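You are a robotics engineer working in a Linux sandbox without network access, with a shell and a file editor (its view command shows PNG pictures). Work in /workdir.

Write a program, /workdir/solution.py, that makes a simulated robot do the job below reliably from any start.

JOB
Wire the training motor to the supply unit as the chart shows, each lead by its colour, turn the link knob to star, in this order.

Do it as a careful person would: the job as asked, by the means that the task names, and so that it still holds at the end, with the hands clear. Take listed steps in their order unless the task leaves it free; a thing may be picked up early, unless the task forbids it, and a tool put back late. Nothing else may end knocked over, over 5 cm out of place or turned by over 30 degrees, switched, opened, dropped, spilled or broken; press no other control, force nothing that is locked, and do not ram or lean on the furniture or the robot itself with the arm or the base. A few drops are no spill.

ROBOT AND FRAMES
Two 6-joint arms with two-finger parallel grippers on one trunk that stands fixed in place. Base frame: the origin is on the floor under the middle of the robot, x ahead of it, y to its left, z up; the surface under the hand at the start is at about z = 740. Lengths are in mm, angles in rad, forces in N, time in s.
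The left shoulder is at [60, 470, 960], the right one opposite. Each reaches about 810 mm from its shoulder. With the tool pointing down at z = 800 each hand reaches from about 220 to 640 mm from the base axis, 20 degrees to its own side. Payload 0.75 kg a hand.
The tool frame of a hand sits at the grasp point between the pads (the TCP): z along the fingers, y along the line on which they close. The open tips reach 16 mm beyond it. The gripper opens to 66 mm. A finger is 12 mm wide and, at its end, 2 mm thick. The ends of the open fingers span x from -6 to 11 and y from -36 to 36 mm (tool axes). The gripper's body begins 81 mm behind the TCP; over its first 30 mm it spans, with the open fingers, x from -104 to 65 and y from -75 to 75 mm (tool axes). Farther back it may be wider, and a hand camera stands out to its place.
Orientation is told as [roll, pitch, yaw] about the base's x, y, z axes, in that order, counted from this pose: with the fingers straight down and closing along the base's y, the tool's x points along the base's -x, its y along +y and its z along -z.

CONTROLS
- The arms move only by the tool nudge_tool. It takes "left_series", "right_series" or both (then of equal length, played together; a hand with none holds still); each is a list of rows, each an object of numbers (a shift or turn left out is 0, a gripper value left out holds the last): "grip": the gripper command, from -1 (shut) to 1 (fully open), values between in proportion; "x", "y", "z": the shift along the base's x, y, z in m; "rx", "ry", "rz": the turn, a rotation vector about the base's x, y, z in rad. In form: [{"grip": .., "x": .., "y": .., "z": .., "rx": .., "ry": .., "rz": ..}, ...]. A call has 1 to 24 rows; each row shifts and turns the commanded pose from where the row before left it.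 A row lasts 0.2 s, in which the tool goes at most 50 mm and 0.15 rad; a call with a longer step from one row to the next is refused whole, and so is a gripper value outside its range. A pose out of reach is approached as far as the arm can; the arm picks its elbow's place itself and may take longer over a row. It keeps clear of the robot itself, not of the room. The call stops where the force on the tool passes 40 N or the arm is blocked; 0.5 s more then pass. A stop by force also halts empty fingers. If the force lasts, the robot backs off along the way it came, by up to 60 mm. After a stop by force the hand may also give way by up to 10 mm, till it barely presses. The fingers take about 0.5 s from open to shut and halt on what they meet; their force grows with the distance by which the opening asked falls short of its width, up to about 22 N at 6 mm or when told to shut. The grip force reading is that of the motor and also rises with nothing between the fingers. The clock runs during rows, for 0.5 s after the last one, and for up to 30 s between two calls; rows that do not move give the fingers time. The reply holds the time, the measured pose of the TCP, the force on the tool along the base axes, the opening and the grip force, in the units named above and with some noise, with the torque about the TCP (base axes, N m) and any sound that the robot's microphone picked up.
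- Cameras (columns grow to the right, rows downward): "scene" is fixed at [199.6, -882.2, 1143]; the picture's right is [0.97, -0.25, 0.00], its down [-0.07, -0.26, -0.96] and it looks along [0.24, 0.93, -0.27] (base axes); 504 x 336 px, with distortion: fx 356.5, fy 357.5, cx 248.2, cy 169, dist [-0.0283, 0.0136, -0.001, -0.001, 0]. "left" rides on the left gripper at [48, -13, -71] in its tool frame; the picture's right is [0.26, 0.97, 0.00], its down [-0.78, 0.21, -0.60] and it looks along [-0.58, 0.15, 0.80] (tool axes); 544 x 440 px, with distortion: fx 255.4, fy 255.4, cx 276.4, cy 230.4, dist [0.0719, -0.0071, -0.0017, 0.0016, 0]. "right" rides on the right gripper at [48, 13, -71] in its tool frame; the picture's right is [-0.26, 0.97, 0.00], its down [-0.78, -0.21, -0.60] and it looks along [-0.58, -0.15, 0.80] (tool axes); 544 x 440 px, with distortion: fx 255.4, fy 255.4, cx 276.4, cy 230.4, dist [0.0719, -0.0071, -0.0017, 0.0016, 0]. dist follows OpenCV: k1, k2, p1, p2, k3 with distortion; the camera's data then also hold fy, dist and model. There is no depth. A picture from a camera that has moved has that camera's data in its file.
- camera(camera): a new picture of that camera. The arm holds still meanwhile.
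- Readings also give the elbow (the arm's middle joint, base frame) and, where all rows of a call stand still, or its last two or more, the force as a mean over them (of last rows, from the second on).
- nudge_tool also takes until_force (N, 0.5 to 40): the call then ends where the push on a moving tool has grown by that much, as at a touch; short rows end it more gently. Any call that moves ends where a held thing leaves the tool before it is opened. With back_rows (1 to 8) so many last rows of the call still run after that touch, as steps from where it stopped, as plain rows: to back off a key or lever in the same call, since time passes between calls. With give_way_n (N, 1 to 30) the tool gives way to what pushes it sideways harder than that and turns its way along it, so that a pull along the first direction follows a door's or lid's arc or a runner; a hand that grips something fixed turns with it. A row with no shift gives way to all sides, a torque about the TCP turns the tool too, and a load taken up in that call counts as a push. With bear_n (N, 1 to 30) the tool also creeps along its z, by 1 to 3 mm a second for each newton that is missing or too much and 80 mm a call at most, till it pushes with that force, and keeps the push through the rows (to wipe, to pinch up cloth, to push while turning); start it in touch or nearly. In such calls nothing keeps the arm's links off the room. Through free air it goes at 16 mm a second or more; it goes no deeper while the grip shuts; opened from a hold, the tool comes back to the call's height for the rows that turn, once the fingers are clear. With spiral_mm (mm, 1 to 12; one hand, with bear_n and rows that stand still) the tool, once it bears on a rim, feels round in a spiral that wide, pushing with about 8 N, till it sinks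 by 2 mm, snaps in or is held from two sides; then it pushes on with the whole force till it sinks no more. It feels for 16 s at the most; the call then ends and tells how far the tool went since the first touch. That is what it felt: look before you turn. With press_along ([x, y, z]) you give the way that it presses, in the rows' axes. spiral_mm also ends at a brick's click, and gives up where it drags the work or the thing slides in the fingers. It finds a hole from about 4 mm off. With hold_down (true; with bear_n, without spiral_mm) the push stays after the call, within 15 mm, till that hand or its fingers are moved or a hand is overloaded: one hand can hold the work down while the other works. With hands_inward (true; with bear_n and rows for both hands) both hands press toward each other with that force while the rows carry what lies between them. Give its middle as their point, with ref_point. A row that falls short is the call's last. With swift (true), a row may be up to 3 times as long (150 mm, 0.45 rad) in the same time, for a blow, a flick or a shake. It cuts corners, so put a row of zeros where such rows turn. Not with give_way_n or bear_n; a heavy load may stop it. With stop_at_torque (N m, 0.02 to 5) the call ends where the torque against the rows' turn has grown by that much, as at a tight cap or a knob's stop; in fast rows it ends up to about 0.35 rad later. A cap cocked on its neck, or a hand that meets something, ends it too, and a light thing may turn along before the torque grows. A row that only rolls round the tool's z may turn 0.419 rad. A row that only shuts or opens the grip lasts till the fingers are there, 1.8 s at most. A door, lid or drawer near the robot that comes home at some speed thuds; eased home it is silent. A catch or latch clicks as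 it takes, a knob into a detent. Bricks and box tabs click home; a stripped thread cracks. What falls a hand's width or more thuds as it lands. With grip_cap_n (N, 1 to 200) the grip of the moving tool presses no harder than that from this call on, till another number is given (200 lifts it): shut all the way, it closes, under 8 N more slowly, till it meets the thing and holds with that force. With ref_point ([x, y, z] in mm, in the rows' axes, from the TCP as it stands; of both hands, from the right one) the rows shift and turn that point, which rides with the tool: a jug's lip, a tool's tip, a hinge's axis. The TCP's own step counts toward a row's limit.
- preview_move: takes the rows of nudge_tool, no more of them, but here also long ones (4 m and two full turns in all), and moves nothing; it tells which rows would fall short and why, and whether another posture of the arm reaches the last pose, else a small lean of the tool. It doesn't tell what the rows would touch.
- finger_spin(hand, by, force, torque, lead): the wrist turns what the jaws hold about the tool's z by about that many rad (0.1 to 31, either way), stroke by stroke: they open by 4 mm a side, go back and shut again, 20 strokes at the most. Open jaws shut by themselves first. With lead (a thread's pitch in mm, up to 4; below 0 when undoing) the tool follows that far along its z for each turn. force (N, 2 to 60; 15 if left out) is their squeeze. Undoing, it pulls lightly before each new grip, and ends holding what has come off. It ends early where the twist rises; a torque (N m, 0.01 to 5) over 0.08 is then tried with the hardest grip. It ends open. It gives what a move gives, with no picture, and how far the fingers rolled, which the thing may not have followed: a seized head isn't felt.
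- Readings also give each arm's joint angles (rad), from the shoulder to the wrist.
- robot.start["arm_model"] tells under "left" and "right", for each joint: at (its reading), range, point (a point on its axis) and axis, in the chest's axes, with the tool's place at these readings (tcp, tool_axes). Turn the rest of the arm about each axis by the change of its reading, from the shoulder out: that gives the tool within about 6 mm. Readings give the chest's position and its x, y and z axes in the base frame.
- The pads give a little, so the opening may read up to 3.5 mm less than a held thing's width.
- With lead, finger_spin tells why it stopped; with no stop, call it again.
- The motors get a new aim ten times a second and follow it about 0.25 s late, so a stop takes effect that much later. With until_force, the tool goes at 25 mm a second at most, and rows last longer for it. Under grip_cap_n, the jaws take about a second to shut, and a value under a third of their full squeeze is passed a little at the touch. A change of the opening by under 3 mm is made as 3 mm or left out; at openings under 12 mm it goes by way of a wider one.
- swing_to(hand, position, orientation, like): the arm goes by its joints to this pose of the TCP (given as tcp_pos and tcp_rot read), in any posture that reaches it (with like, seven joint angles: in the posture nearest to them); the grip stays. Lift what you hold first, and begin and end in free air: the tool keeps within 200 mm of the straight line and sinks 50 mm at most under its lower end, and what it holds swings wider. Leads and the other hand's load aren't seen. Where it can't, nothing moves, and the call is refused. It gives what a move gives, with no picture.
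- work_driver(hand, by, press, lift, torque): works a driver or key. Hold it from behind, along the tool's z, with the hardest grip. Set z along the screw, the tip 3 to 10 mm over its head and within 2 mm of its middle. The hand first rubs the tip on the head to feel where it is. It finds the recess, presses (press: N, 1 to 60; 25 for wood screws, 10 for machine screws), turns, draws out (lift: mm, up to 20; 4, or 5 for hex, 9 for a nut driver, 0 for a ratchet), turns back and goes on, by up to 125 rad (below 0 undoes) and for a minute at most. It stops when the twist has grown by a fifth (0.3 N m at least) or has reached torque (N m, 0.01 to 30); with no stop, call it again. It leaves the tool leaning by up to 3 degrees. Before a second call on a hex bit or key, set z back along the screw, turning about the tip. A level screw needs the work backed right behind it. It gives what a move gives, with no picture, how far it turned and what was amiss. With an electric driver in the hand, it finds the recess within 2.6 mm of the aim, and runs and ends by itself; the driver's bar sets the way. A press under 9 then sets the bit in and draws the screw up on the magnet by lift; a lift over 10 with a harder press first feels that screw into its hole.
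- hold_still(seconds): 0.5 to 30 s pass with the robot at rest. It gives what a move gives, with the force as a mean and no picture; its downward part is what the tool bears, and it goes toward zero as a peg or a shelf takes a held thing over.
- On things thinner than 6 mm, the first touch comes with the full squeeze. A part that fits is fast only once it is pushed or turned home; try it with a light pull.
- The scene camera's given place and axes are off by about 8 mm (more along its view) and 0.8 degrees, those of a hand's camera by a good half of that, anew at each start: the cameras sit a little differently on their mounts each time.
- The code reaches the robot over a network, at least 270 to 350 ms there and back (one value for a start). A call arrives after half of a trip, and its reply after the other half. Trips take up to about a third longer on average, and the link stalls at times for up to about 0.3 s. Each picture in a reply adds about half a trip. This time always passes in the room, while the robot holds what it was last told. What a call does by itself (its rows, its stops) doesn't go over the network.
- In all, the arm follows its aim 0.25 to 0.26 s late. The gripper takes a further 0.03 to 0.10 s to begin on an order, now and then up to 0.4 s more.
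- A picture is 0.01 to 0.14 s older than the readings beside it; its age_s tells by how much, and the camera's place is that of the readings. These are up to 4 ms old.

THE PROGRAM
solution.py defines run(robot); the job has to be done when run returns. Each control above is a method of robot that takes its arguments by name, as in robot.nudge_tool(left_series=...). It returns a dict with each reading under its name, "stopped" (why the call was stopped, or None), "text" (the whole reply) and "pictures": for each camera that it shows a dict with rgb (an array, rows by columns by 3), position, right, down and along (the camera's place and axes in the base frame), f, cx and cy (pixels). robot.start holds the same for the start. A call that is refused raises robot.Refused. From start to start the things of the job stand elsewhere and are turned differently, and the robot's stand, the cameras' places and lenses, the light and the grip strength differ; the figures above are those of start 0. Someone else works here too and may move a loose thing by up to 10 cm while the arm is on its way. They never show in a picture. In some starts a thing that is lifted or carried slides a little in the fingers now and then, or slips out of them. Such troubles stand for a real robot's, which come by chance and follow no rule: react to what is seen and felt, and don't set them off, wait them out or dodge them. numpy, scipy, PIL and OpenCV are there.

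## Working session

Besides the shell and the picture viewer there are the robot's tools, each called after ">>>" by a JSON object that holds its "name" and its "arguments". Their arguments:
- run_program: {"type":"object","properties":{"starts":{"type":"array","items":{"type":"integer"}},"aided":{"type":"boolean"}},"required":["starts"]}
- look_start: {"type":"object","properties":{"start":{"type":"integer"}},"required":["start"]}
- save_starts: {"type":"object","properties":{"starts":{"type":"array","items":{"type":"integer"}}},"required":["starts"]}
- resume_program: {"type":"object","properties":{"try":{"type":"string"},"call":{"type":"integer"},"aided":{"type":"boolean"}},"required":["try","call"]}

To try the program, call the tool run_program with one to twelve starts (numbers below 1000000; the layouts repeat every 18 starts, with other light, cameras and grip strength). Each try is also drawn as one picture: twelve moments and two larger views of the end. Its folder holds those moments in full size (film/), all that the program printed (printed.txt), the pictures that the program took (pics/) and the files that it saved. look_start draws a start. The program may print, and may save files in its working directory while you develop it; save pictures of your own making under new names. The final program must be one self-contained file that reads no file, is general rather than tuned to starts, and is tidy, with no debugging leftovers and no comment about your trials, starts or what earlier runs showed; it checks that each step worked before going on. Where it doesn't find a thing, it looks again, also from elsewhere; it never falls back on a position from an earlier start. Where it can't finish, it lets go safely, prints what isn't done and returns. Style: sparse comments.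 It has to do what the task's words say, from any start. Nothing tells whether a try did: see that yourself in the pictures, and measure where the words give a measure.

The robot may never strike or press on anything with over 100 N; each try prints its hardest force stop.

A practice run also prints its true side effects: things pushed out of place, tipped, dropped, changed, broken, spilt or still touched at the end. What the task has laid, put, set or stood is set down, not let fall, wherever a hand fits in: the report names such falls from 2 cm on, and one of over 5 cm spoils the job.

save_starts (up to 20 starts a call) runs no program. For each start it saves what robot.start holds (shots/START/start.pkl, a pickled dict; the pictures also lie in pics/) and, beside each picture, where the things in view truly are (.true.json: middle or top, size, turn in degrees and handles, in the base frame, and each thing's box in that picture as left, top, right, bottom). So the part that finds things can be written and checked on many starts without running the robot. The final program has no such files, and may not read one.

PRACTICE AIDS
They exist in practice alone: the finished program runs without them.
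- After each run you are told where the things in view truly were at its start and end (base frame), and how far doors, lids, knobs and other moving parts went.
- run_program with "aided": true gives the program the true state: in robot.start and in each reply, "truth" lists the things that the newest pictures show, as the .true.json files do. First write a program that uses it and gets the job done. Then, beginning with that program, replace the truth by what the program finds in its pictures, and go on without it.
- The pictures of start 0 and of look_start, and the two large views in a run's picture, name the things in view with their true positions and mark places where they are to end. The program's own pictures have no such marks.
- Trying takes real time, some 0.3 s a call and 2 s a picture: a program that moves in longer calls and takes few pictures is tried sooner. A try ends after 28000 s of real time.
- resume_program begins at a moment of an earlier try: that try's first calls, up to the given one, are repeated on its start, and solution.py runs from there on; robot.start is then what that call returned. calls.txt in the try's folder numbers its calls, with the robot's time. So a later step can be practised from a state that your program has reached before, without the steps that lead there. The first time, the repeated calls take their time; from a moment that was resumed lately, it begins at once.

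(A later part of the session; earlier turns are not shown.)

```bash
cd /workdir && cat src/a_base.py src/b_calib.py src/c_arm.py
```

```text
"""Wire the training motor to the supply unit as the chart shows, then turn the link knob to star."""
import collections
import contextlib
import functools
import itertools

import cv2
import numpy as np
from scipy import ndimage, sparse
from scipy.optimize import least_squares
from scipy.sparse.linalg import spsolve
from scipy.spatial.transform import Rotation

HANDS = ("left", "right")
JOINTS = [0, 1, 3, 4, 5, 6]
UP = np.array([0.0, 0.0, 1.0])
BENCH = 740.0
TOOL_DOWN = np.diag([-1.0, 1.0, -1.0])
# A finger's cross-sections: z, least and greatest x, inner and outer y beyond half the opening.
FINGER = [(16, -2.5, 7, 0.3, 2.3), (0, -9, 10, 2.0, 8.7), (-20, -18, 14, 4.0, 17.7), (-38, -26, 22, 5.5, 29),
          (-68, -34, 27, 5.5, 30)]


def unit(v):
    v = np.asarray(v, float)
    return v / np.linalg.norm(v, axis=-1, keepdims=True)


def turn(vector):
    return Rotation.from_rotvec(vector).as_matrix()


def turn_between(a, b):
    return Rotation.from_matrix(b @ a.T).as_rotvec()


def attitude(roll=0.0, pitch=0.0, yaw=0.0):
    return Rotation.from_euler("xyz", [roll, pitch, yaw]).as_matrix() @ TOOL_DOWN


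def heading(axes):
    return np.arctan2(axes[1, 0], axes[0, 0])


def skew(v):
    return np.cross(np.eye(3), v[..., None, :])


def finger_corners(opening, side):
    """The corners of a finger's cross-sections, in the tool's axes."""
    return np.array([[x, side * (opening / 2 + y), z] for z, front, back, inner, outer in FINGER
                     for x in (front, back) for y in (inner, outer)])


class Chain:
    """An arm's kinematics, with the errors of its joint readings and of its camera's mount."""

    def __init__(self, start, hand):
        model = start["arm_model"][hand]
        chest = np.array(start["chest position"], float)
        self.at = np.array(model["at"])[JOINTS]
        self.limits = np.array(model["range"])[JOINTS]
        self.points = np.array(model["point"])[JOINTS] + chest
        self.axes = unit(np.array(model["axis"])[JOINTS])
        self.tcp = np.array(model["tcp"]) + chest
        self.tool = Rotation.from_matrix(np.array(model["tool_axes"]).T).as_matrix()
        place, axes = camera_pose(start["pictures"][hand])
        self.mount = self.tool.T @ (place - self.tcp), self.tool.T @ axes
        self.error = np.zeros(12)
        self.tint = np.zeros(2)

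    def links(self, q):
        R, t, points, axes = np.eye(3), np.zeros(3), [], []
        for point, axis, step in zip(self.points, self.axes, turn(self.axes * (q - self.at)[:, None])):
            points.append(R @ point + t)
            axes.append(R @ axis)
            t = t + R @ (point - step @ point)
            R = R @ step
        return R @ self.tcp + t, R @ self.tool, np.array(points), np.array(axes)

    def pose(self, q):
        return self.links(q)[:2]

    def true_pose(self, q):
        return self.pose(q + self.error[:6])

    def solve(self, p, R, q):
        """The joints near q for this pose, or None where it is out of reach."""
        q = np.array(q, float)
        for _ in range(40):
            p0, R0, points, axes = self.links(q)
            miss = np.r_[p - p0, 200 * turn_between(R0, R)]
            if np.linalg.norm(miss) < 0.005:
                return q
            J = np.r_[np.cross(axes, p0 - points).T, 200 * axes.T]
            step = np.linalg.solve(J.T @ J + 4 * np.eye(6), J.T @ miss)
            q += step * min(1.0, 0.4 / np.abs(step).max())
        return None

    def camera(self, q):
        p, R = self.true_pose(q)
        return p + R @ (self.mount[0] + self.error[6:9]), R @ turn(self.error[9:]) @ self.mount[1]

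    def camera_slopes(self, q):
        """How the camera's place and turn change with each of the twelve errors."""
        _, R, points, axes = self.links(q + self.error[:6])
        place, none = self.camera(q)[0], np.zeros((3, 3))
        return np.block([[np.cross(axes, place - points).T, R, none], [axes.T, none, R]])


def camera_pose(picture):
    axes = np.column_stack([picture[k] for k in ("right", "down", "along")])
    return np.array(picture["position"], float), Rotation.from_matrix(axes).as_matrix()


class View:
    """A hand camera's picture with the joints at which it was taken."""

    def __init__(self, picture, chain, q, opening):
        self.rgb, self.chain, self.opening = picture["rgb"], chain, opening
        self.f = np.array([picture["f"], picture.get("fy", picture["f"])])
        self.centre = np.array([picture["cx"], picture["cy"]])
        self.dist = np.array(picture.get("dist", np.zeros(5)), float)
        place, axes = camera_pose(picture)
        R = axes @ chain.mount[1].T
        exact = chain.solve(place - R @ chain.mount[0], R, q)
        self.q = q if exact is None else exact
        self.update()

    def update(self):
        self.place, self.axes = self.chain.camera(self.q)
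        self.tcp, self.tool = self.chain.true_pose(self.q)
        self.finger_distance = self.measure_fingers()

    def project(self, points):
        local = (np.asarray(points, float) - self.place) @ self.axes
        depth = np.maximum(local[..., 2], np.hypot(local[..., 0], local[..., 1]) / 2.5)
        x, y = local[..., 0] / depth, local[..., 1] / depth
        r2 = x * x + y * y
        k1, k2, p1, p2, k3 = self.dist
        s = 1 + r2 * (k1 + r2 * (k2 + r2 * k3))
        bent = np.stack([x * s + 2 * p1 * x * y + p2 * (r2 + 2 * x * x),
                         y * s + 2 * p2 * x * y + p1 * (r2 + 2 * y * y)], -1)
        return bent * self.f + self.centre

    def straighten(self, pixels):
        K = np.array([[self.f[0], 0, self.centre[0]], [0, self.f[1], self.centre[1]], [0, 0, 1]])
        pixels = np.asarray(pixels, float).reshape(-1, 1, 2)
        return cv2.undistortPointsIter(pixels, K, self.dist, None, None, (3, 20, 1e-8))[:, 0]

    def sample(self, image, points):
        pixels = self.project(points).astype(np.float32)
        flat = pixels.reshape(-1, pixels.shape[-2], 2)
        values = cv2.remap(image, flat[..., 0], flat[..., 1], cv2.INTER_LINEAR)
        return values.reshape(pixels.shape[:-1] + image.shape[2:])

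    def rays(self, straight):
        return unit(np.c_[straight, np.ones(len(straight))] @ self.axes.T)

    def shows(self, points, margin=3):
        """Which of the points are in the picture and clear of the fingers."""
        free = np.pad(~self.fingers(margin)[2:-2, 2:-2], 2).astype(np.float32)
        return self.sample(free, points) > 0.99

    def fingers(self, margin):
        """Where the fingers hide the scene."""
        return self.finger_distance <= margin

    def measure_fingers(self):
        mask = np.zeros(self.rgb.shape[:2], np.uint8)
        for side in (1, -1):
            pixels = self.project(self.tcp + finger_corners(self.opening, side) @ self.tool.T)
            for k in range(0, len(pixels) - 4, 4):
                cv2.fillConvexPoly(mask, cv2.convexHull(np.round(pixels[k:k + 8]).astype(np.int32)), 1)
        return np.minimum(cv2.distanceTransform(1 - mask, cv2.DIST_L2, 3), 255).astype(np.uint8)


# Calibration: the joint readings and camera mounts are fitted to features seen from many poses.

ERROR_SPREAD = np.r_[np.radians([1, 1, 1, 2.5, 2.5, 2.5]), [4.0] * 3, np.radians([0.5] * 3)]
VIEW_SPREAD = np.r_[[0.15] * 3, np.radians([0.04] * 3)]


def tip_corner(opening, side):
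    return np.array([7.0, side * (opening / 2 + 0.5), 16.0])


def find_fingertips(views):
    """The corners of the open fingertips, as pairs of a point on the tool and its sighting."""
    view = views[0]
    bright = np.percentile([v.rgb.max(2) for v in views], 80, axis=0).astype(np.float32)
    found = []
    for side in (1, -1):
        corner = tip_corner(view.opening, side)
        pixel, beyond = view.project(view.tcp + np.array([corner, corner + [1, -0.6 * side, 0.6]]) @ view.tool.T)
        origin = np.round(pixel).astype(int) - 45
        patch = cv2.resize(bright[origin[1]:origin[1] + 90, origin[0]:origin[0] + 90], None, fx=4, fy=4,
                           interpolation=cv2.INTER_CUBIC)
        dark = patch < np.percentile(patch, [2, 90]).mean()
        _, labels, stats, _ = cv2.connectedComponentsWithStats(dark.astype(np.uint8))
        finger = np.argwhere(labels == 1 + np.argmax(stats[1:, cv2.CC_STAT_AREA]))[:, ::-1]
        ahead = finger @ unit(beyond - pixel)
        tip = (finger[ahead > ahead.max() - 2].mean(0) + 0.5) / 4 - 0.5 + origin
        found.append((corner, view.straighten(tip)[0]))
    return found


def find_features(view):
    grey = cv2.cvtColor(view.rgb, cv2.COLOR_RGB2GRAY)
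    free = ~view.fingers(10)
    grey = cv2.convertScaleAbs(grey, alpha=max(1.0, 245 / np.percentile(grey[free], 98)))
    points, looks = cv2.SIFT_create(900, contrastThreshold=0.02).detectAndCompute(grey, free.astype(np.uint8))
    if len(points) < 10:
        return None
    spots = view.straighten(np.array([p.pt for p in points]) - 0.25)
    return spots, np.sqrt(looks / looks.sum(1, keepdims=True)), np.array([p.size for p in points])


def link_features(views, features, matches, gate):
    """Tracks, as lists of a view's number and a sighting, of the matches that the geometry allows."""
    parent = {}

    def root(a):
        while parent.setdefault(a, a) != a:
            a = parent[a]
        return a

    for (i, j), pairs in matches.items():
        first, second = features[i][0][pairs[:, 0]], features[j][0][pairs[:, 1]]
        a, b, base = views[i].rays(first), views[j].rays(second), views[j].place - views[i].place
        normal = np.cross(a, b)
        area = np.linalg.norm(normal, axis=1) + 1e-9
        s, t = (np.sum(np.cross(base, d) * normal, 1) / area ** 2 for d in (b, a))
        size = features[i][2][pairs[:, 0]] * s / (features[j][2][pairs[:, 1]] * t + 1e-9)
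        good = (np.minimum(s, t) > 40) & (s < 900) & (np.abs(normal @ base) / area < gate * s)
        good &= (size > 0.55) & (size < 1.8)
        if good.sum() < 8:
            continue
        if gate > 0.01:
            _, agree = cv2.findEssentialMat(first[good], second[good], np.eye(3), cv2.RANSAC, 0.999, 0.004)
            if agree is None or agree.sum() < 14:
                continue
            good[good] = agree[:, 0] > 0
        for p, q in pairs[good]:
            parent[root((i, p))] = root((j, q))
    tracks = {}
    for i, k in list(parent):
        tracks.setdefault(root((i, k)), []).append((i, features[i][0][k]))
    return [t for t in tracks.values() if len({i for i, _ in t}) >= max(3, 0.8 * len(t))]


def fingertip_rows(chains, tips, width):
    """Least-squares rows that tie each camera's mount to the fingertips that it sees."""
    rows, misses = [], []
    for k, chain in enumerate(chains):
        def miss(error):
            place, axes = chain.mount[0] + error[:3], turn(error[3:]) @ chain.mount[1]
            local = np.array([(corner - place) @ axes for corner, _ in tips[k]])
            return (local[:, :2] / local[:, 2:] - [spot for _, spot in tips[k]]).ravel() / 0.002

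        now = miss(chain.error[6:])
        rows.append(np.zeros((len(now), width)))
        rows[-1][:, 12 * k + 6:12 * k + 12] = np.array([miss(chain.error[6:] + d) - now for d in 1e-5 * np.eye(6)]).T / 1e-5
        misses.append(now)
    return sparse.csr_matrix(np.vstack(rows)), np.concatenate(misses)


def apply_errors(chains, views, change):
    for k, chain in enumerate(chains):
        chain.error = chain.error + change[12 * k:12 * k + 12]
    for view in views:
        view.update()


def adjust(chains, tips, views, tracks, coarse):
    """Bundle adjustment; returns how many sightings agree, per view, and the places of the features."""
    seen_in = np.array([i for t in tracks for i, _ in t])
    spots = np.array([spot for t in tracks for _, spot in t])
    mark = np.repeat(np.arange(len(tracks)), [len(t) for t in tracks])
    owner = np.array([chains.index(v.chain) for v in views])
    rays = unit(np.einsum("nij,nj->ni", np.array([v.axes for v in views])[seen_in], np.c_[spots, np.ones(len(spots))]))
    across = np.eye(3) - rays[:, :, None] * rays[:, None]
    A, b = np.tile(1e-6 * np.eye(3), (len(tracks), 1, 1)), np.zeros((len(tracks), 3, 1))
    np.add.at(A, mark, across)
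    np.add.at(b, mark, across @ np.array([v.place for v in views])[seen_in, :, None])
    marks = np.linalg.solve(A, b)[..., 0]
    shake = np.zeros((len(views), 6))
    n_arm, n_view = 12 * len(chains), 6 * len(views)
    columns = np.c_[12 * owner[seen_in, None] + np.arange(12), n_arm + 6 * seen_in[:, None] + np.arange(6),
                    n_arm + n_view + 3 * mark[:, None] + np.arange(3)]
    prior = np.r_[np.tile(ERROR_SPREAD, len(chains)), np.tile(VIEW_SPREAD, len(views)), np.full(marks.size, 100)] ** -2
    focal = views[0].f[0]
    for step in range(16 if coarse else 8):
        places = (np.array([v.place for v in views]) + shake[:, :3])[seen_in]
        axes = (turn(shake[:, 3:]) @ np.array([v.axes for v in views]))[seen_in]
        slopes = np.array([v.chain.camera_slopes(v.q) for v in views])[seen_in]
        reach = marks[mark] - places
        local = np.einsum("nji,nj->ni", axes, reach)
        depth = np.maximum(local[:, 2:], 20)
        miss = (local[:, :2] / depth - spots) * focal
        size = np.linalg.norm(miss, axis=1)
        scale = max(0.5, 15 * 0.7 ** step) if coarse else 0.5
        weight = (local[:, 2] > 20) / np.sqrt(1 + (size / scale) ** 2) / max(0.4, scale / 2)
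        J = np.zeros((len(mark), 2, 3))
        J[:, 0, 0] = J[:, 1, 1] = focal / depth[:, 0]
        J[:, :, 2] = -focal * local[:, :2] / depth ** 2
        by_mark = J @ axes.transpose(0, 2, 1) * weight[:, None, None]
        by_view = np.concatenate([-by_mark, by_mark @ skew(reach)], 2)
        J = sparse.csr_matrix((np.concatenate([by_view @ slopes, by_view, by_mark], 2).ravel(),
                               (np.repeat(np.arange(2 * len(mark)), 21), np.repeat(columns, 2, 0).ravel())),
                              shape=(2 * len(mark), len(prior)))
        tip_rows, tip_miss = fingertip_rows(chains, tips, len(prior))
        J, miss = sparse.vstack([J, tip_rows]), np.r_[(miss * weight[:, None]).ravel(), tip_miss]
        now = np.r_[np.concatenate([c.error for c in chains]), shake.ravel(), np.zeros(marks.size)]
        change = spsolve((J.T @ J + sparse.diags(prior)).tocsc(), -J.T @ miss - prior * now)
        apply_errors(chains, views, change)
        shake += change[n_arm:n_arm + n_view].reshape(-1, 6)
        marks += change[n_arm + n_view:].reshape(-1, 3)
    return np.bincount(seen_in[size < 1], minlength=len(views)), marks[np.bincount(mark, size < 1) >= 3]


def calibrate(chains, views, known_tracks=()):
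    """Fits the errors of both arms; returns how many sightings bear out each view, and the features' places."""
    tips = [find_fingertips([v for v in views if v.chain is chain]) for chain in chains]
    rows, miss = fingertip_rows(chains, tips, 12 * len(chains))
    change = spsolve((rows.T @ rows + sparse.diags(np.tile(ERROR_SPREAD, len(chains)) ** -2)).tocsc(), -rows.T @ miss)
    apply_errors(chains, views, change)
    features = [find_features(v) for v in views]
    matcher, matches = cv2.BFMatcher(), {}
    for i, j in itertools.combinations([k for k, f in enumerate(features) if f], 2):
        pairs = [(a.queryIdx, a.trainIdx) for a, b in matcher.knnMatch(features[i][1], features[j][1], k=2)
                 if a.distance < 0.8 * b.distance]
        if len(pairs) >= 8:
            matches[i, j] = np.array(pairs)
    support, marks = np.zeros(len(views), int), np.zeros((0, 3))
    for gate in (0.15, 0.03, 0.005):
        tracks = link_features(views, features, matches, gate) + list(known_tracks)
        if len(tracks) < 20:
            break
        support, marks = adjust(chains, tips, views, tracks, gate > 0.01)
    return support, marks


# Motion: true poses are turned into joint aims that allow for each joint's friction.

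PLAY = np.radians([0.25, 0.72, 0.45, 0.15, 0.12, 0.15])
SAG = np.radians([0.0, -0.5, -1.0, 0.0, 0.2, 0.0])
STIFFNESS = np.array([90.0, 170.0, 200.0, 45.0, 130.0, 30.0])
FULL_OPENING = 66.0
REACH = 588.0
TRUNK_FRONT, TRUNK_TOP, SHOULDER_FRONT = 186.0, 852.0, 140.0
LONGEST_LEAD = 88.0


def edge_points(corners):
    """Points along the edges of a solid that is given by its cross-sections, four corners each."""
    rings = np.reshape(corners, (-1, 4, 3))[:, [0, 1, 3, 2]]
    edges = [(a, b) for ring in rings for a, b in zip(ring, np.roll(ring, 1, 0))]
    edges += [(a, b) for low, high in zip(rings, rings[1:]) for a, b in zip(low, high)]
    return np.vstack([np.linspace(a, b, int(np.linalg.norm(b - a) / 7) + 2) for a, b in edges])


@functools.lru_cache
def hand_shape(opening):
    """Points on the fingers, their rail, the camera and the gripper's housing, in the tool's axes."""
    blocks = (((-105, -78), (-38, 22), (-75, 75)), ((-95, -66), (36, 66), (-30, 30)), ((-135, -83), (-110, -38), (-40, 40)))
    parts = [finger_corners(opening, side) for side in (1, -1)]
    parts += [[(x, y, z) for z, x, y in itertools.product(*block)] for block in blocks]
    return np.vstack([edge_points(part) for part in parts])


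class Trouble(Exception):
    """A step that did not work."""


class Arm:
    def __init__(self, robot, hand):
        self.robot, self.hand, self.side = robot, hand, 1 if hand == "left" else -1
        self.chain = Chain(robot.start, hand)
        self.play, self.aim, self.asked = np.zeros(6), None, None
        self.busy, self.held, self.heard = False, None, ""
        self.read(robot.start)

    def read(self, reply):
        joints = np.array(reply[self.hand + "_joint angles"])[JOINTS]
        p, _, points, axes = self.chain.links(joints)
        J = np.cross(axes, p - points).T
        self.q = joints + J.T @ np.linalg.solve(J @ J.T + 4e4 * np.eye(3), reply[self.hand + "_tcp_pos"] - p)
        self.force = np.array(reply[self.hand + "_contact_force"], float)
        self.opening = reply[self.hand + "_gripper_width"]
        self.heard += str(reply.get("heard", ""))
        self.reply = reply  #D

    @property
    def pose(self):
        return self.chain.true_pose(self.q)

    def stretch(self, p, R):
        """The distance from the shoulder to the wrist at this pose."""
        chain = self.chain
        return np.linalg.norm(p - R[:, 2] * np.linalg.norm(chain.tcp - chain.points[4]) - chain.points[1])

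    def pulled_in(self, p, R):
        """The place moved toward the shoulder as far as it takes to reach it."""
        for _ in range(40):
            if self.stretch(p, R) > REACH + 2:
                p = p + 2 * unit((self.chain.points[1] - p) * [1, 1, 0])
        return p

    def joints_for(self, p, R, near):
        q = self.chain.solve(p, R, near + self.chain.error[:6]) if self.stretch(p, R) < REACH + 12 else None
        if q is None or (q < self.chain.limits[:, 0] + 0.05).any() or (q > self.chain.limits[:, 1] - 0.05).any():
            raise Trouble(f"the {self.hand} arm cannot reach {np.round(p)}")
        return q - self.chain.error[:6]

    def posture(self, p, R):
        """The joints for a pose anywhere in reach, with the elbow up."""
        offset = p - self.chain.points[1]
        near = np.array([-self.side * np.arctan2(offset[1], offset[0]), 0.3, 1.2, 0, 1.5, 0])
        near[5] = np.angle(np.exp(1j * turn_between(self.chain.pose(near)[1], R) @ self.chain.links(near)[3][5]))
        return self.joints_for(p, R, near)

    def reaches(self, p, R):
        """Whether the arm takes this pose with its wrist bent and its hand clear of the robot's body."""
        try:
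            q = self.posture(p, R)
        except Trouble:
            return False
        place, axes = self.chain.pose(q)
        x, _, z = (place + hand_shape(26) @ axes.T).T
        return self.stretch(p, R) <= REACH and q[4] > 0.25 and np.all(x > np.where(z < TRUNK_TOP, TRUNK_FRONT, SHOULDER_FRONT))

    def nudge(self, rows, **options):
        reply = self.robot.nudge_tool(**{self.hand + "_series": rows}, **options)
        self.read(reply)
        if reply["stopped"]:
            self.aim, self.play = None, -SAG
            note("STOP", reply["stopped"])  #D
        return reply["stopped"]

    def rows_for(self, aims):
        poses = [self.chain.pose(aim) for aim in aims]
        rows = []
        for (p0, R0), (p1, R1) in zip(poses, poses[1:]):
            shift, twist = p1 - p0, turn_between(R0, R1)
            n = int(max(np.linalg.norm(shift) / 48, np.linalg.norm(twist) / 0.145)) + 1
            rows += [dict(zip(("x", "y", "z", "rx", "ry", "rz"), map(float, np.r_[shift / 1000, twist] / n)))] * n
        return rows

    def follow(self, path):
        """Runs through a list of joint positions; returns why it stopped, or None."""
        last, play = self.q, self.play
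        aims = [last + SAG + play]
        for q in path:
            play = np.clip(play + 15 * (q - last), -PLAY, PLAY)
            aims.append(q + SAG + play)
            last = q
        rows, before = self.rows_for(aims), self.q
        for k in range(0, len(rows), 24):
            stopped = self.nudge(rows[k:k + 24])
            if stopped:
                return stopped
        slipped = (np.abs(self.q - before) > 0.003) & (np.abs(play) == PLAY)
        self.play = np.where(slipped, play + (last - self.q) / 2, np.clip(play + last - self.q, -PLAY, PLAY))
        return None

    def line(self, poses, step=35.0, start=None, slow=True):
        """Joint positions along straight lines through the poses, slowing toward the end."""
        path, q = [], self.q if start is None else start
        p0, R0 = self.chain.true_pose(q)
        for k, (p1, R1) in enumerate(poses):
            twist = turn_between(R0, R1)
            n = int(max(np.linalg.norm(p1 - p0) / step, np.linalg.norm(twist) / 0.13)) + 1
            shares = np.arange(1, n + 1) / n
            if slow and k == len(poses) - 1:
                shares = np.r_[shares[:-1], 1 - np.array([0.45, 0.15, 0]) / n]
            for s in shares:
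                q = self.joints_for(p0 + s * (p1 - p0), turn(s * twist) @ R0, q)
                path.append(q)
            p0, R0 = p1, R1
        return path

    def sweep(self, start, goal):
        """Joint positions that take the tool straight between two postures and turn it as the joints allow."""
        (p0, R0), (p1, R1) = self.chain.true_pose(start), self.chain.true_pose(goal)
        n = int(max(np.linalg.norm(p1 - p0) / 44, np.abs(goal - start).max() / 0.13, np.linalg.norm(turn_between(R0, R1)) / 0.13)) + 1
        path = []
        for share in np.arange(1, n + 1) / n:
            q = start + share * (goal - start)
            p, R = p0 + share * (p1 - p0), self.chain.true_pose(q)[1]
            with contextlib.suppress(Trouble):
                q = self.joints_for(p, R, q)
            path.append(q)
        return path

    def push(self, point, way, force, R):
        """Slides a point of the tool on with this force and attitude, each joint aimed ahead as far as its softness takes."""
        start = self.q + SAG + self.play if self.aim is None else self.aim
        p = self.pose[0] + self.pose[1] @ point - R @ point
        q = self.joints_for(p + 0.7 * way, R, self.q)
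        idle = q + SAG + np.clip(3 * (self.joints_for(p + 5 * way, R, q) - q), -PLAY, PLAY)
        p, R, points, axes = self.chain.links(q + self.chain.error[:6])
        full = idle + np.cross(axes, p + R @ point - points) @ force / 1000 / STIFFNESS
        lead = np.linalg.norm(self.chain.pose(full)[0] - self.chain.pose(self.q)[0])
        # An aim that leads too far is not kept between calls, so such a push is a pulse.
        self.aim = full if lead < LONGEST_LEAD else idle + (full - idle) * 0.85 * LONGEST_LEAD / lead
        return self.nudge(self.rows_for([*np.linspace(start, full, 4), *[full, full, self.aim] * bool(lead >= LONGEST_LEAD)]))

    def ease(self):
        if self.aim is not None:
            start, self.aim, self.play = self.aim, None, np.zeros(6)
            self.nudge(self.rows_for(np.linspace(start, self.q + SAG, 4)))

    def feel_round(self, way):
        self.ease()
        self.nudge([{"x": 0.0}] * 2, press_along=list(map(float, way)), bear_n=9, spiral_mm=5)

    def move(self, p, R, via=(), step=35.0):
        return self.follow(self.line([*via, (np.asarray(p, float), R)], step))

    def grip(self, opening):
        if opening != self.asked:
            self.nudge([{"grip": float(np.clip(2 * opening / FULL_OPENING - 1, -1, 1))}])
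            self.asked = opening

    def look(self):
        reply = self.robot.camera(camera=self.hand)
        self.heard += str(reply.get("heard", ""))
        return View(reply["pictures"][self.hand], self.chain, self.q, self.opening)
```

```bash
cd /workdir && cat src/d_see.py
```

```text
# Colours: judged against the bench mat, since each camera has its own cast and exposure.

COLOURS = ("brown", "black", "grey", "blue", "green")


def ramp(value, low, high):
    return np.clip((value - low) / (high - low), 0, 1)


def mat_tint(views):
    """The mat's red and blue over its green, as this camera sees them."""
    spots = np.array([[x, y, BENCH] for x in range(290, 470, 10) for y in range(-330, 330, 10)], float)
    seen = np.concatenate([v.sample(v.rgb, spots)[v.shows(spots)] for v in views]) + 2.0
    seen = np.log(seen[seen.max(1) <= max(240, np.percentile(seen.max(1), 10))])
    return np.median(seen[:, ::2] - seen[:, 1:2], axis=0)


@functools.lru_cache(maxsize=3)
def colour_maps(view):
    """For each colour, how well each pixel has it, from 0 to 1."""
    rgb = cv2.GaussianBlur(view.rgb.astype(np.float32), (0, 0), 0.7)
    log = np.log(rgb + 6)
    red, blue = (log[..., 2 * k] - log[..., 1] - np.float32(view.chain.tint[k]) for k in (0, 1))
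    burnt = ramp(rgb[..., 0], 238, 252)
    mat = ((np.abs(red) < 0.07) & (np.abs(blue) < 0.08) & (rgb[..., 1] > 70)) | (rgb.max(2) > 245)
    usual = np.median(log[..., 1][mat]) if mat.sum() > 2000 else np.log(200.0)
    near = [cv2.GaussianBlur(a.astype(np.float32), (0, 0), 18) for a in (log[..., 1] * mat, mat)]
    light = log[..., 1] - (near[0] + 0.05 * np.float32(usual)) / (near[1] + 0.05)
    maps = {"blue": ramp(blue - red, 0.42, 0.75) * ramp(blue, 0.2, 0.4),
            "green": ramp(-red, 0.17, 0.4) * ramp(blue, 0.25, 0.1),
            "brown": ramp(red, 0.06, 0.17) * ramp(-light, 0.1, 0.3),
            "red": ramp(red, 0.3, 0.5), "burnt": burnt}
    plain = 1 - np.max([maps[c] for c in ("blue", "green", "brown")], axis=0)
    neutral = ramp(blue - red, 0.05, 0.21)
    maps["black"] = plain * ramp(-light + 0.25 * neutral, 0.72, 0.95)
    maps["grey"] = plain * neutral * (1 - maps["black"]) * (1 - burnt) * (1 - cv2.dilate(maps["blue"], np.ones((5, 5))))
    maps["mat"] = 1 - np.max([maps[c] for c in COLOURS], axis=0)
    return maps


# The two units: each has a row of five sockets with coloured rings on its front.

RING_RADIUS, SOCKET_PITCH, SOCKET_HEIGHT = 10.0, 40.0, 48.0
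UNIT_SIZE = np.array([87.0, 216.0, 80.0])
RINGS = {"supply": (None, None, None, "blue", "green"), "motor": ("green", "red", "red", "red", "blue")}


class Solid:
    """A box that the hands must keep clear of."""

    def __init__(self, centre, axes, size):
        self.centre, self.axes, self.half = centre, axes, np.asarray(size) / 2

    def distance(self, points):
        out = np.abs((points - self.centre) @ self.axes) - self.half
        return np.linalg.norm(np.maximum(out, 0), axis=-1) + np.minimum(out.max(-1), 0)

    def hides(self, view, points):
        eye = (view.place - self.centre) @ self.axes
        ray = (points - view.place) @ self.axes + 1e-9
        a, b = (-self.half - eye) / ray, (self.half - eye) / ray
        enter, leave = np.minimum(a, b).max(-1), np.maximum(a, b).min(-1)
        return (enter < leave) & (enter < 1) & (leave > 0)


class Unit:
    def __init__(self, name, middle, yaw):
        self.name, self.middle, self.yaw = name, np.array(middle, float), yaw

    @property
    def axes(self):
        """Inward, to the left, up."""
        return turn(self.yaw * UP)

    @property
    def sockets(self):
        return self.middle - SOCKET_PITCH * np.arange(-2, 3)[:, None] * self.axes[:, 1]

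    def solid(self, margin=0.0):
        offset = [UNIT_SIZE[0] / 2, 0, UNIT_SIZE[2] / 2 - SOCKET_HEIGHT]
        return Solid(self.middle + self.axes @ offset, self.axes, UNIT_SIZE + 2 * margin)


def nearest_point(places, rays):
    across = np.eye(3) - rays[:, :, None] * rays[:, None]
    return np.linalg.solve(across.sum(0) + 1e-9 * np.eye(3), np.einsum("nij,nj->i", across, places))


def ring_blobs(view):
    """Coloured ellipses, each with the ray to it and the distance at which it has a ring's size."""
    maps, hidden, found = colour_maps(view), view.fingers(2), []
    for colour in ("green", "blue", "red"):
        mask = ((maps[colour] > 0.5) & ~hidden).astype(np.uint8)
        for outline in cv2.findContours(mask, cv2.RETR_EXTERNAL, cv2.CHAIN_APPROX_NONE)[0]:
            if not 16 < len(outline) < 250:
                continue
            filled = cv2.drawContours(np.zeros_like(mask), [outline], 0, 1, cv2.FILLED)
            rays = view.rays(view.straighten(cv2.findNonZero(filled)))
            flat, spread, _ = np.linalg.svd((rays - rays.mean(0)) / np.sqrt(len(rays)), full_matrices=False)
            within = np.linalg.norm(flat[:, :2], axis=1) * np.sqrt(len(rays)) < 2.05
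            if within.mean() > 0.97 and spread[1] > 0.3 * spread[0]:
                found.append((colour, view.place, unit(rays.mean(0)), RING_RADIUS / (2 * spread[0])))
    return found


def find_units(views):
    """The units whose rings the views agree on."""
    blobs = [b for v in views for b in ring_blobs(v)]
    if len(blobs) < 8:
        return {}
    colours, places, rays, ranges = (np.array(a) for a in zip(*blobs))

    def agree(point, colour, within):
        reach = point - places
        ahead = np.sum(reach * rays, 1)
        off = np.linalg.norm(reach - ahead[:, None] * rays, axis=1)
        return (colours == colour) & (off < within) & (np.abs(ahead / ranges - 1) < 0.25)

    rings = {"green": [], "blue": [], "red": []}
    for i, j in itertools.combinations(range(len(blobs)), 2):
        if colours[i] == colours[j] and rays[i] @ rays[j] < 0.98:
            point = nearest_point(places[[i, j]], rays[[i, j]])
            backers = agree(point, colours[i], 3.0)
            if backers[i] and backers[j] and abs(point[2] - BENCH - SOCKET_HEIGHT) < 30:
                point = nearest_point(places[backers], rays[backers])
                if all(np.linalg.norm(point - other) > 2 for other in rings[colours[i]]):
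                    rings[colours[i]].append(point)
    units = {}
    for name, row in RINGS.items():
        best = 4
        for (i, first), (j, second) in itertools.combinations([r for r in enumerate(row) if r[1]], 2):
            for a, b in itertools.product(rings[first], rings[second]):
                step = (a - b) / (j - i)
                if abs(np.linalg.norm(step) - SOCKET_PITCH) > 3 or step[1] < 25 or abs(step[2]) > 3:
                    continue
                trial = Unit(name, a + (i - 2) * step, np.arctan2(-step[0], step[1]))
                votes = sum(agree(s, c, 3.0).sum() for s, c in zip(trial.sockets, row) if c)
                if votes > best:
                    units[name], best = trial, votes
    return units


def sight_ring(view, socket, axes, within=3.5, hidden=None):
    """Where a ring's rim is centred on the plane of its face, or None where it is not plain to see."""
    toward = socket - view.place
    pixel = np.linalg.norm(toward) / view.f[0]
    if unit(toward) @ axes[:, 0] < 0.3 or pixel > 1.5:
        return None
    angles, radii = np.arange(48) * np.pi / 24, np.arange(-4, 4.01, 0.25)
    spokes = np.c_[np.cos(angles), np.sin(angles)]
    image = np.sqrt(cv2.GaussianBlur(view.rgb.astype(np.float32), (0, 0), 0.6))
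    shift = np.zeros(2)
    for reach in (within, 1.5):
        points = socket + (shift + spokes[:, None] * (RING_RADIUS + radii)[:, None]) @ axes[:, 1:].T
        shown = view.shows(points) & (True if hidden is None else ~hidden(points))
        slope = np.gradient(ndimage.gaussian_filter1d(view.sample(image, points), 1.5, axis=1), axis=1)
        strength = np.maximum(slope.sum(2), 0) * ndimage.binary_erosion(shown, np.ones((1, 7)))
        grid = np.arange(-reach, reach + 0.01, 0.25)
        moves = np.array(list(itertools.product(grid, grid)))
        index = np.clip(np.round((moves @ spokes.T + 4) * 4).astype(int), 0, len(radii) - 1)
        move = moves[np.sqrt(strength[np.arange(48), index]).sum(1).argmax()]
        window = np.abs(radii - (spokes @ move)[:, None]) < 1.3
        weight = (strength * window) ** 3
        edge = (weight @ radii) / (weight.sum(1) + 1e-12)
        peak = (strength * window).max(1)
        use = (peak > max(0.12, 0.3 * np.percentile(peak, 85))) & (shown | ~window).all(1)
        for _ in range(2):
            if use.sum() < 16 or np.linalg.eigvalsh(spokes[use].T @ spokes[use])[0] < 4:
                return None
            move = np.linalg.lstsq(spokes[use], edge[use], rcond=None)[0]
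            use &= np.abs(edge - spokes @ move) < 0.5
        shift = shift + move
    return socket + axes[:, 1:] @ shift if use.sum() >= 16 else None


def ring_tracks(units, views):
    """For each socket of each unit, its sightings."""
    tracks = {}
    for box in units.values():
        for k, socket in enumerate(box.sockets):
            seen = [(i, sight_ring(v, socket, box.axes)) for i, v in enumerate(views)]
            tracks[box.name, k] = [(i, views[i].straighten(views[i].project(p))[0]) for i, p in seen if p is not None]
    return tracks


def fit_unit(box, views, tracks):
    """Sets the unit where its rings were sighted; returns how many sightings agree."""
    sightings = [(k, views[i], spot) for k in range(5) for i, spot in tracks[box.name, k]]
    if len(sightings) < 6:
        return 0

    def miss(x):
        sockets = Unit(box.name, x[:3], x[3] / 100).sockets
        local = np.array([(sockets[k] - v.place) @ v.axes for k, v, _ in sightings])
        return (local[:, :2] - local[:, 2:] * [spot for _, _, spot in sightings]).ravel()

    fit = least_squares(miss, np.r_[box.middle, 100 * box.yaw], loss="cauchy", f_scale=0.5)
    box.middle, box.yaw = fit.x[:3], fit.x[3] / 100
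    return int((np.linalg.norm(fit.fun.reshape(-1, 2), axis=1) < 1).sum())


# The chart stands behind the supply unit. Its rows of dots run in the order of the sockets.

def chart_plane(supply, marks):
    """A point on the chart, and its axes to the right and upward."""
    local = (marks - supply.middle) @ supply.axes
    local = local[(local[:, 0] > UNIT_SIZE[0] + 10) & (local[:, 0] < 400) & (np.abs(local[:, 1] - 30) < 160) & (local[:, 2] > 35)]
    if len(local) < 12:
        return None
    terms, chance = np.c_[np.ones(len(local)), local[:, 1:]], np.random.default_rng(0)
    picks = [chance.choice(len(local), 3, replace=False) for _ in range(200)]
    fits = [np.abs(terms @ np.linalg.lstsq(terms[k], local[k, 0], rcond=None)[0] - local[:, 0]) < 2 for k in picks]
    agree = max(fits, key=np.sum)
    depth, skewed, lean = np.linalg.lstsq(terms[agree], local[agree, 0], rcond=None)[0]
    right = supply.axes @ unit([-skewed, -1, 0])
    upward = supply.axes @ [lean, 0, 1]
    return supply.middle + supply.axes @ [depth + 90 * lean, 0, 90], right, unit(upward - right * (upward @ right))


def chart_picture(plane, units, views):
    """The chart seen square on, a pixel to a millimetre, with its paper made white."""
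    centre, right, upward = plane
    points = centre + np.arange(-360, 260)[None, :, None] * right - np.arange(-170, 150)[:, None, None] * upward
    total, count = np.zeros(points.shape), np.zeros(points.shape[:2])
    for view in views:
        toward = centre - view.place
        shown = view.shows(points, 6) & ~np.any([u.solid(4).hides(view, points) for u in units.values()], axis=0)
        if shown.mean() < 0.1 or unit(toward) @ np.cross(upward, right) < 0.5 or np.linalg.norm(toward) > 520:
            continue
        picture = view.sample(view.rgb, points).astype(np.float32) + 1
        paper = np.dstack([ndimage.maximum_filter(ndimage.uniform_filter(c * shown, 5), 45) for c in picture.transpose(2, 0, 1)])
        weight = shown * ramp(-paper.min(2), -262, -245)
        total += weight[..., None] * picture / np.maximum(paper, 1)
        count += weight
    return ((total + 1e-3) / (count[..., None] + 1e-3)).astype(np.float32)


def ink_colour(ink):
    red, green, blue = np.log(ink + 0.02)
    if blue - red > 0.35 and blue > green + 0.15:
        return "blue"
    if green - red > 0.25:
        return "green"
    if red - blue > 0.3:
        return "brown"
    return "black" if green < -0.75 else "grey"


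def read_chart(picture):
    """For each colour, the numbers of its sockets on the supply and the motor; None where it isn't legible."""
    ink = 1 - picture.min(2)
    solid = cv2.morphologyEx(ink, cv2.MORPH_OPEN, cv2.getStructuringElement(cv2.MORPH_ELLIPSE, (11, 11)))
    spots = cv2.GaussianBlur(solid, (0, 0), 4) - cv2.GaussianBlur(solid, (0, 0), 10)
    dots = np.argwhere((spots == ndimage.maximum_filter(spots, 25)) & (spots > 0.04))
    columns, smooth = [], cv2.GaussianBlur(picture, (0, 0), 2)
    for top, bottom in itertools.combinations(dots, 2):
        height, slant = bottom - top
        if 70 < height < 220 and abs(slant) < 0.06 * height:
            apart = np.linalg.norm(np.linspace(top, bottom, 5)[:, None] - dots, axis=2)
            column = dots[apart.argmin(1)]
            colours = [ink_colour(smooth[r, c]) for r, c in column]
            if apart.min(1).max() < 3.5 and set(colours) == set(COLOURS):
                columns.append((top[1], colours))
    if len(columns) != 2:
        return None
    (_, supply), (_, motor) = sorted(columns)
    return {colour: {"supply": supply.index(colour), "motor": motor.index(colour)} for colour in COLOURS}
```

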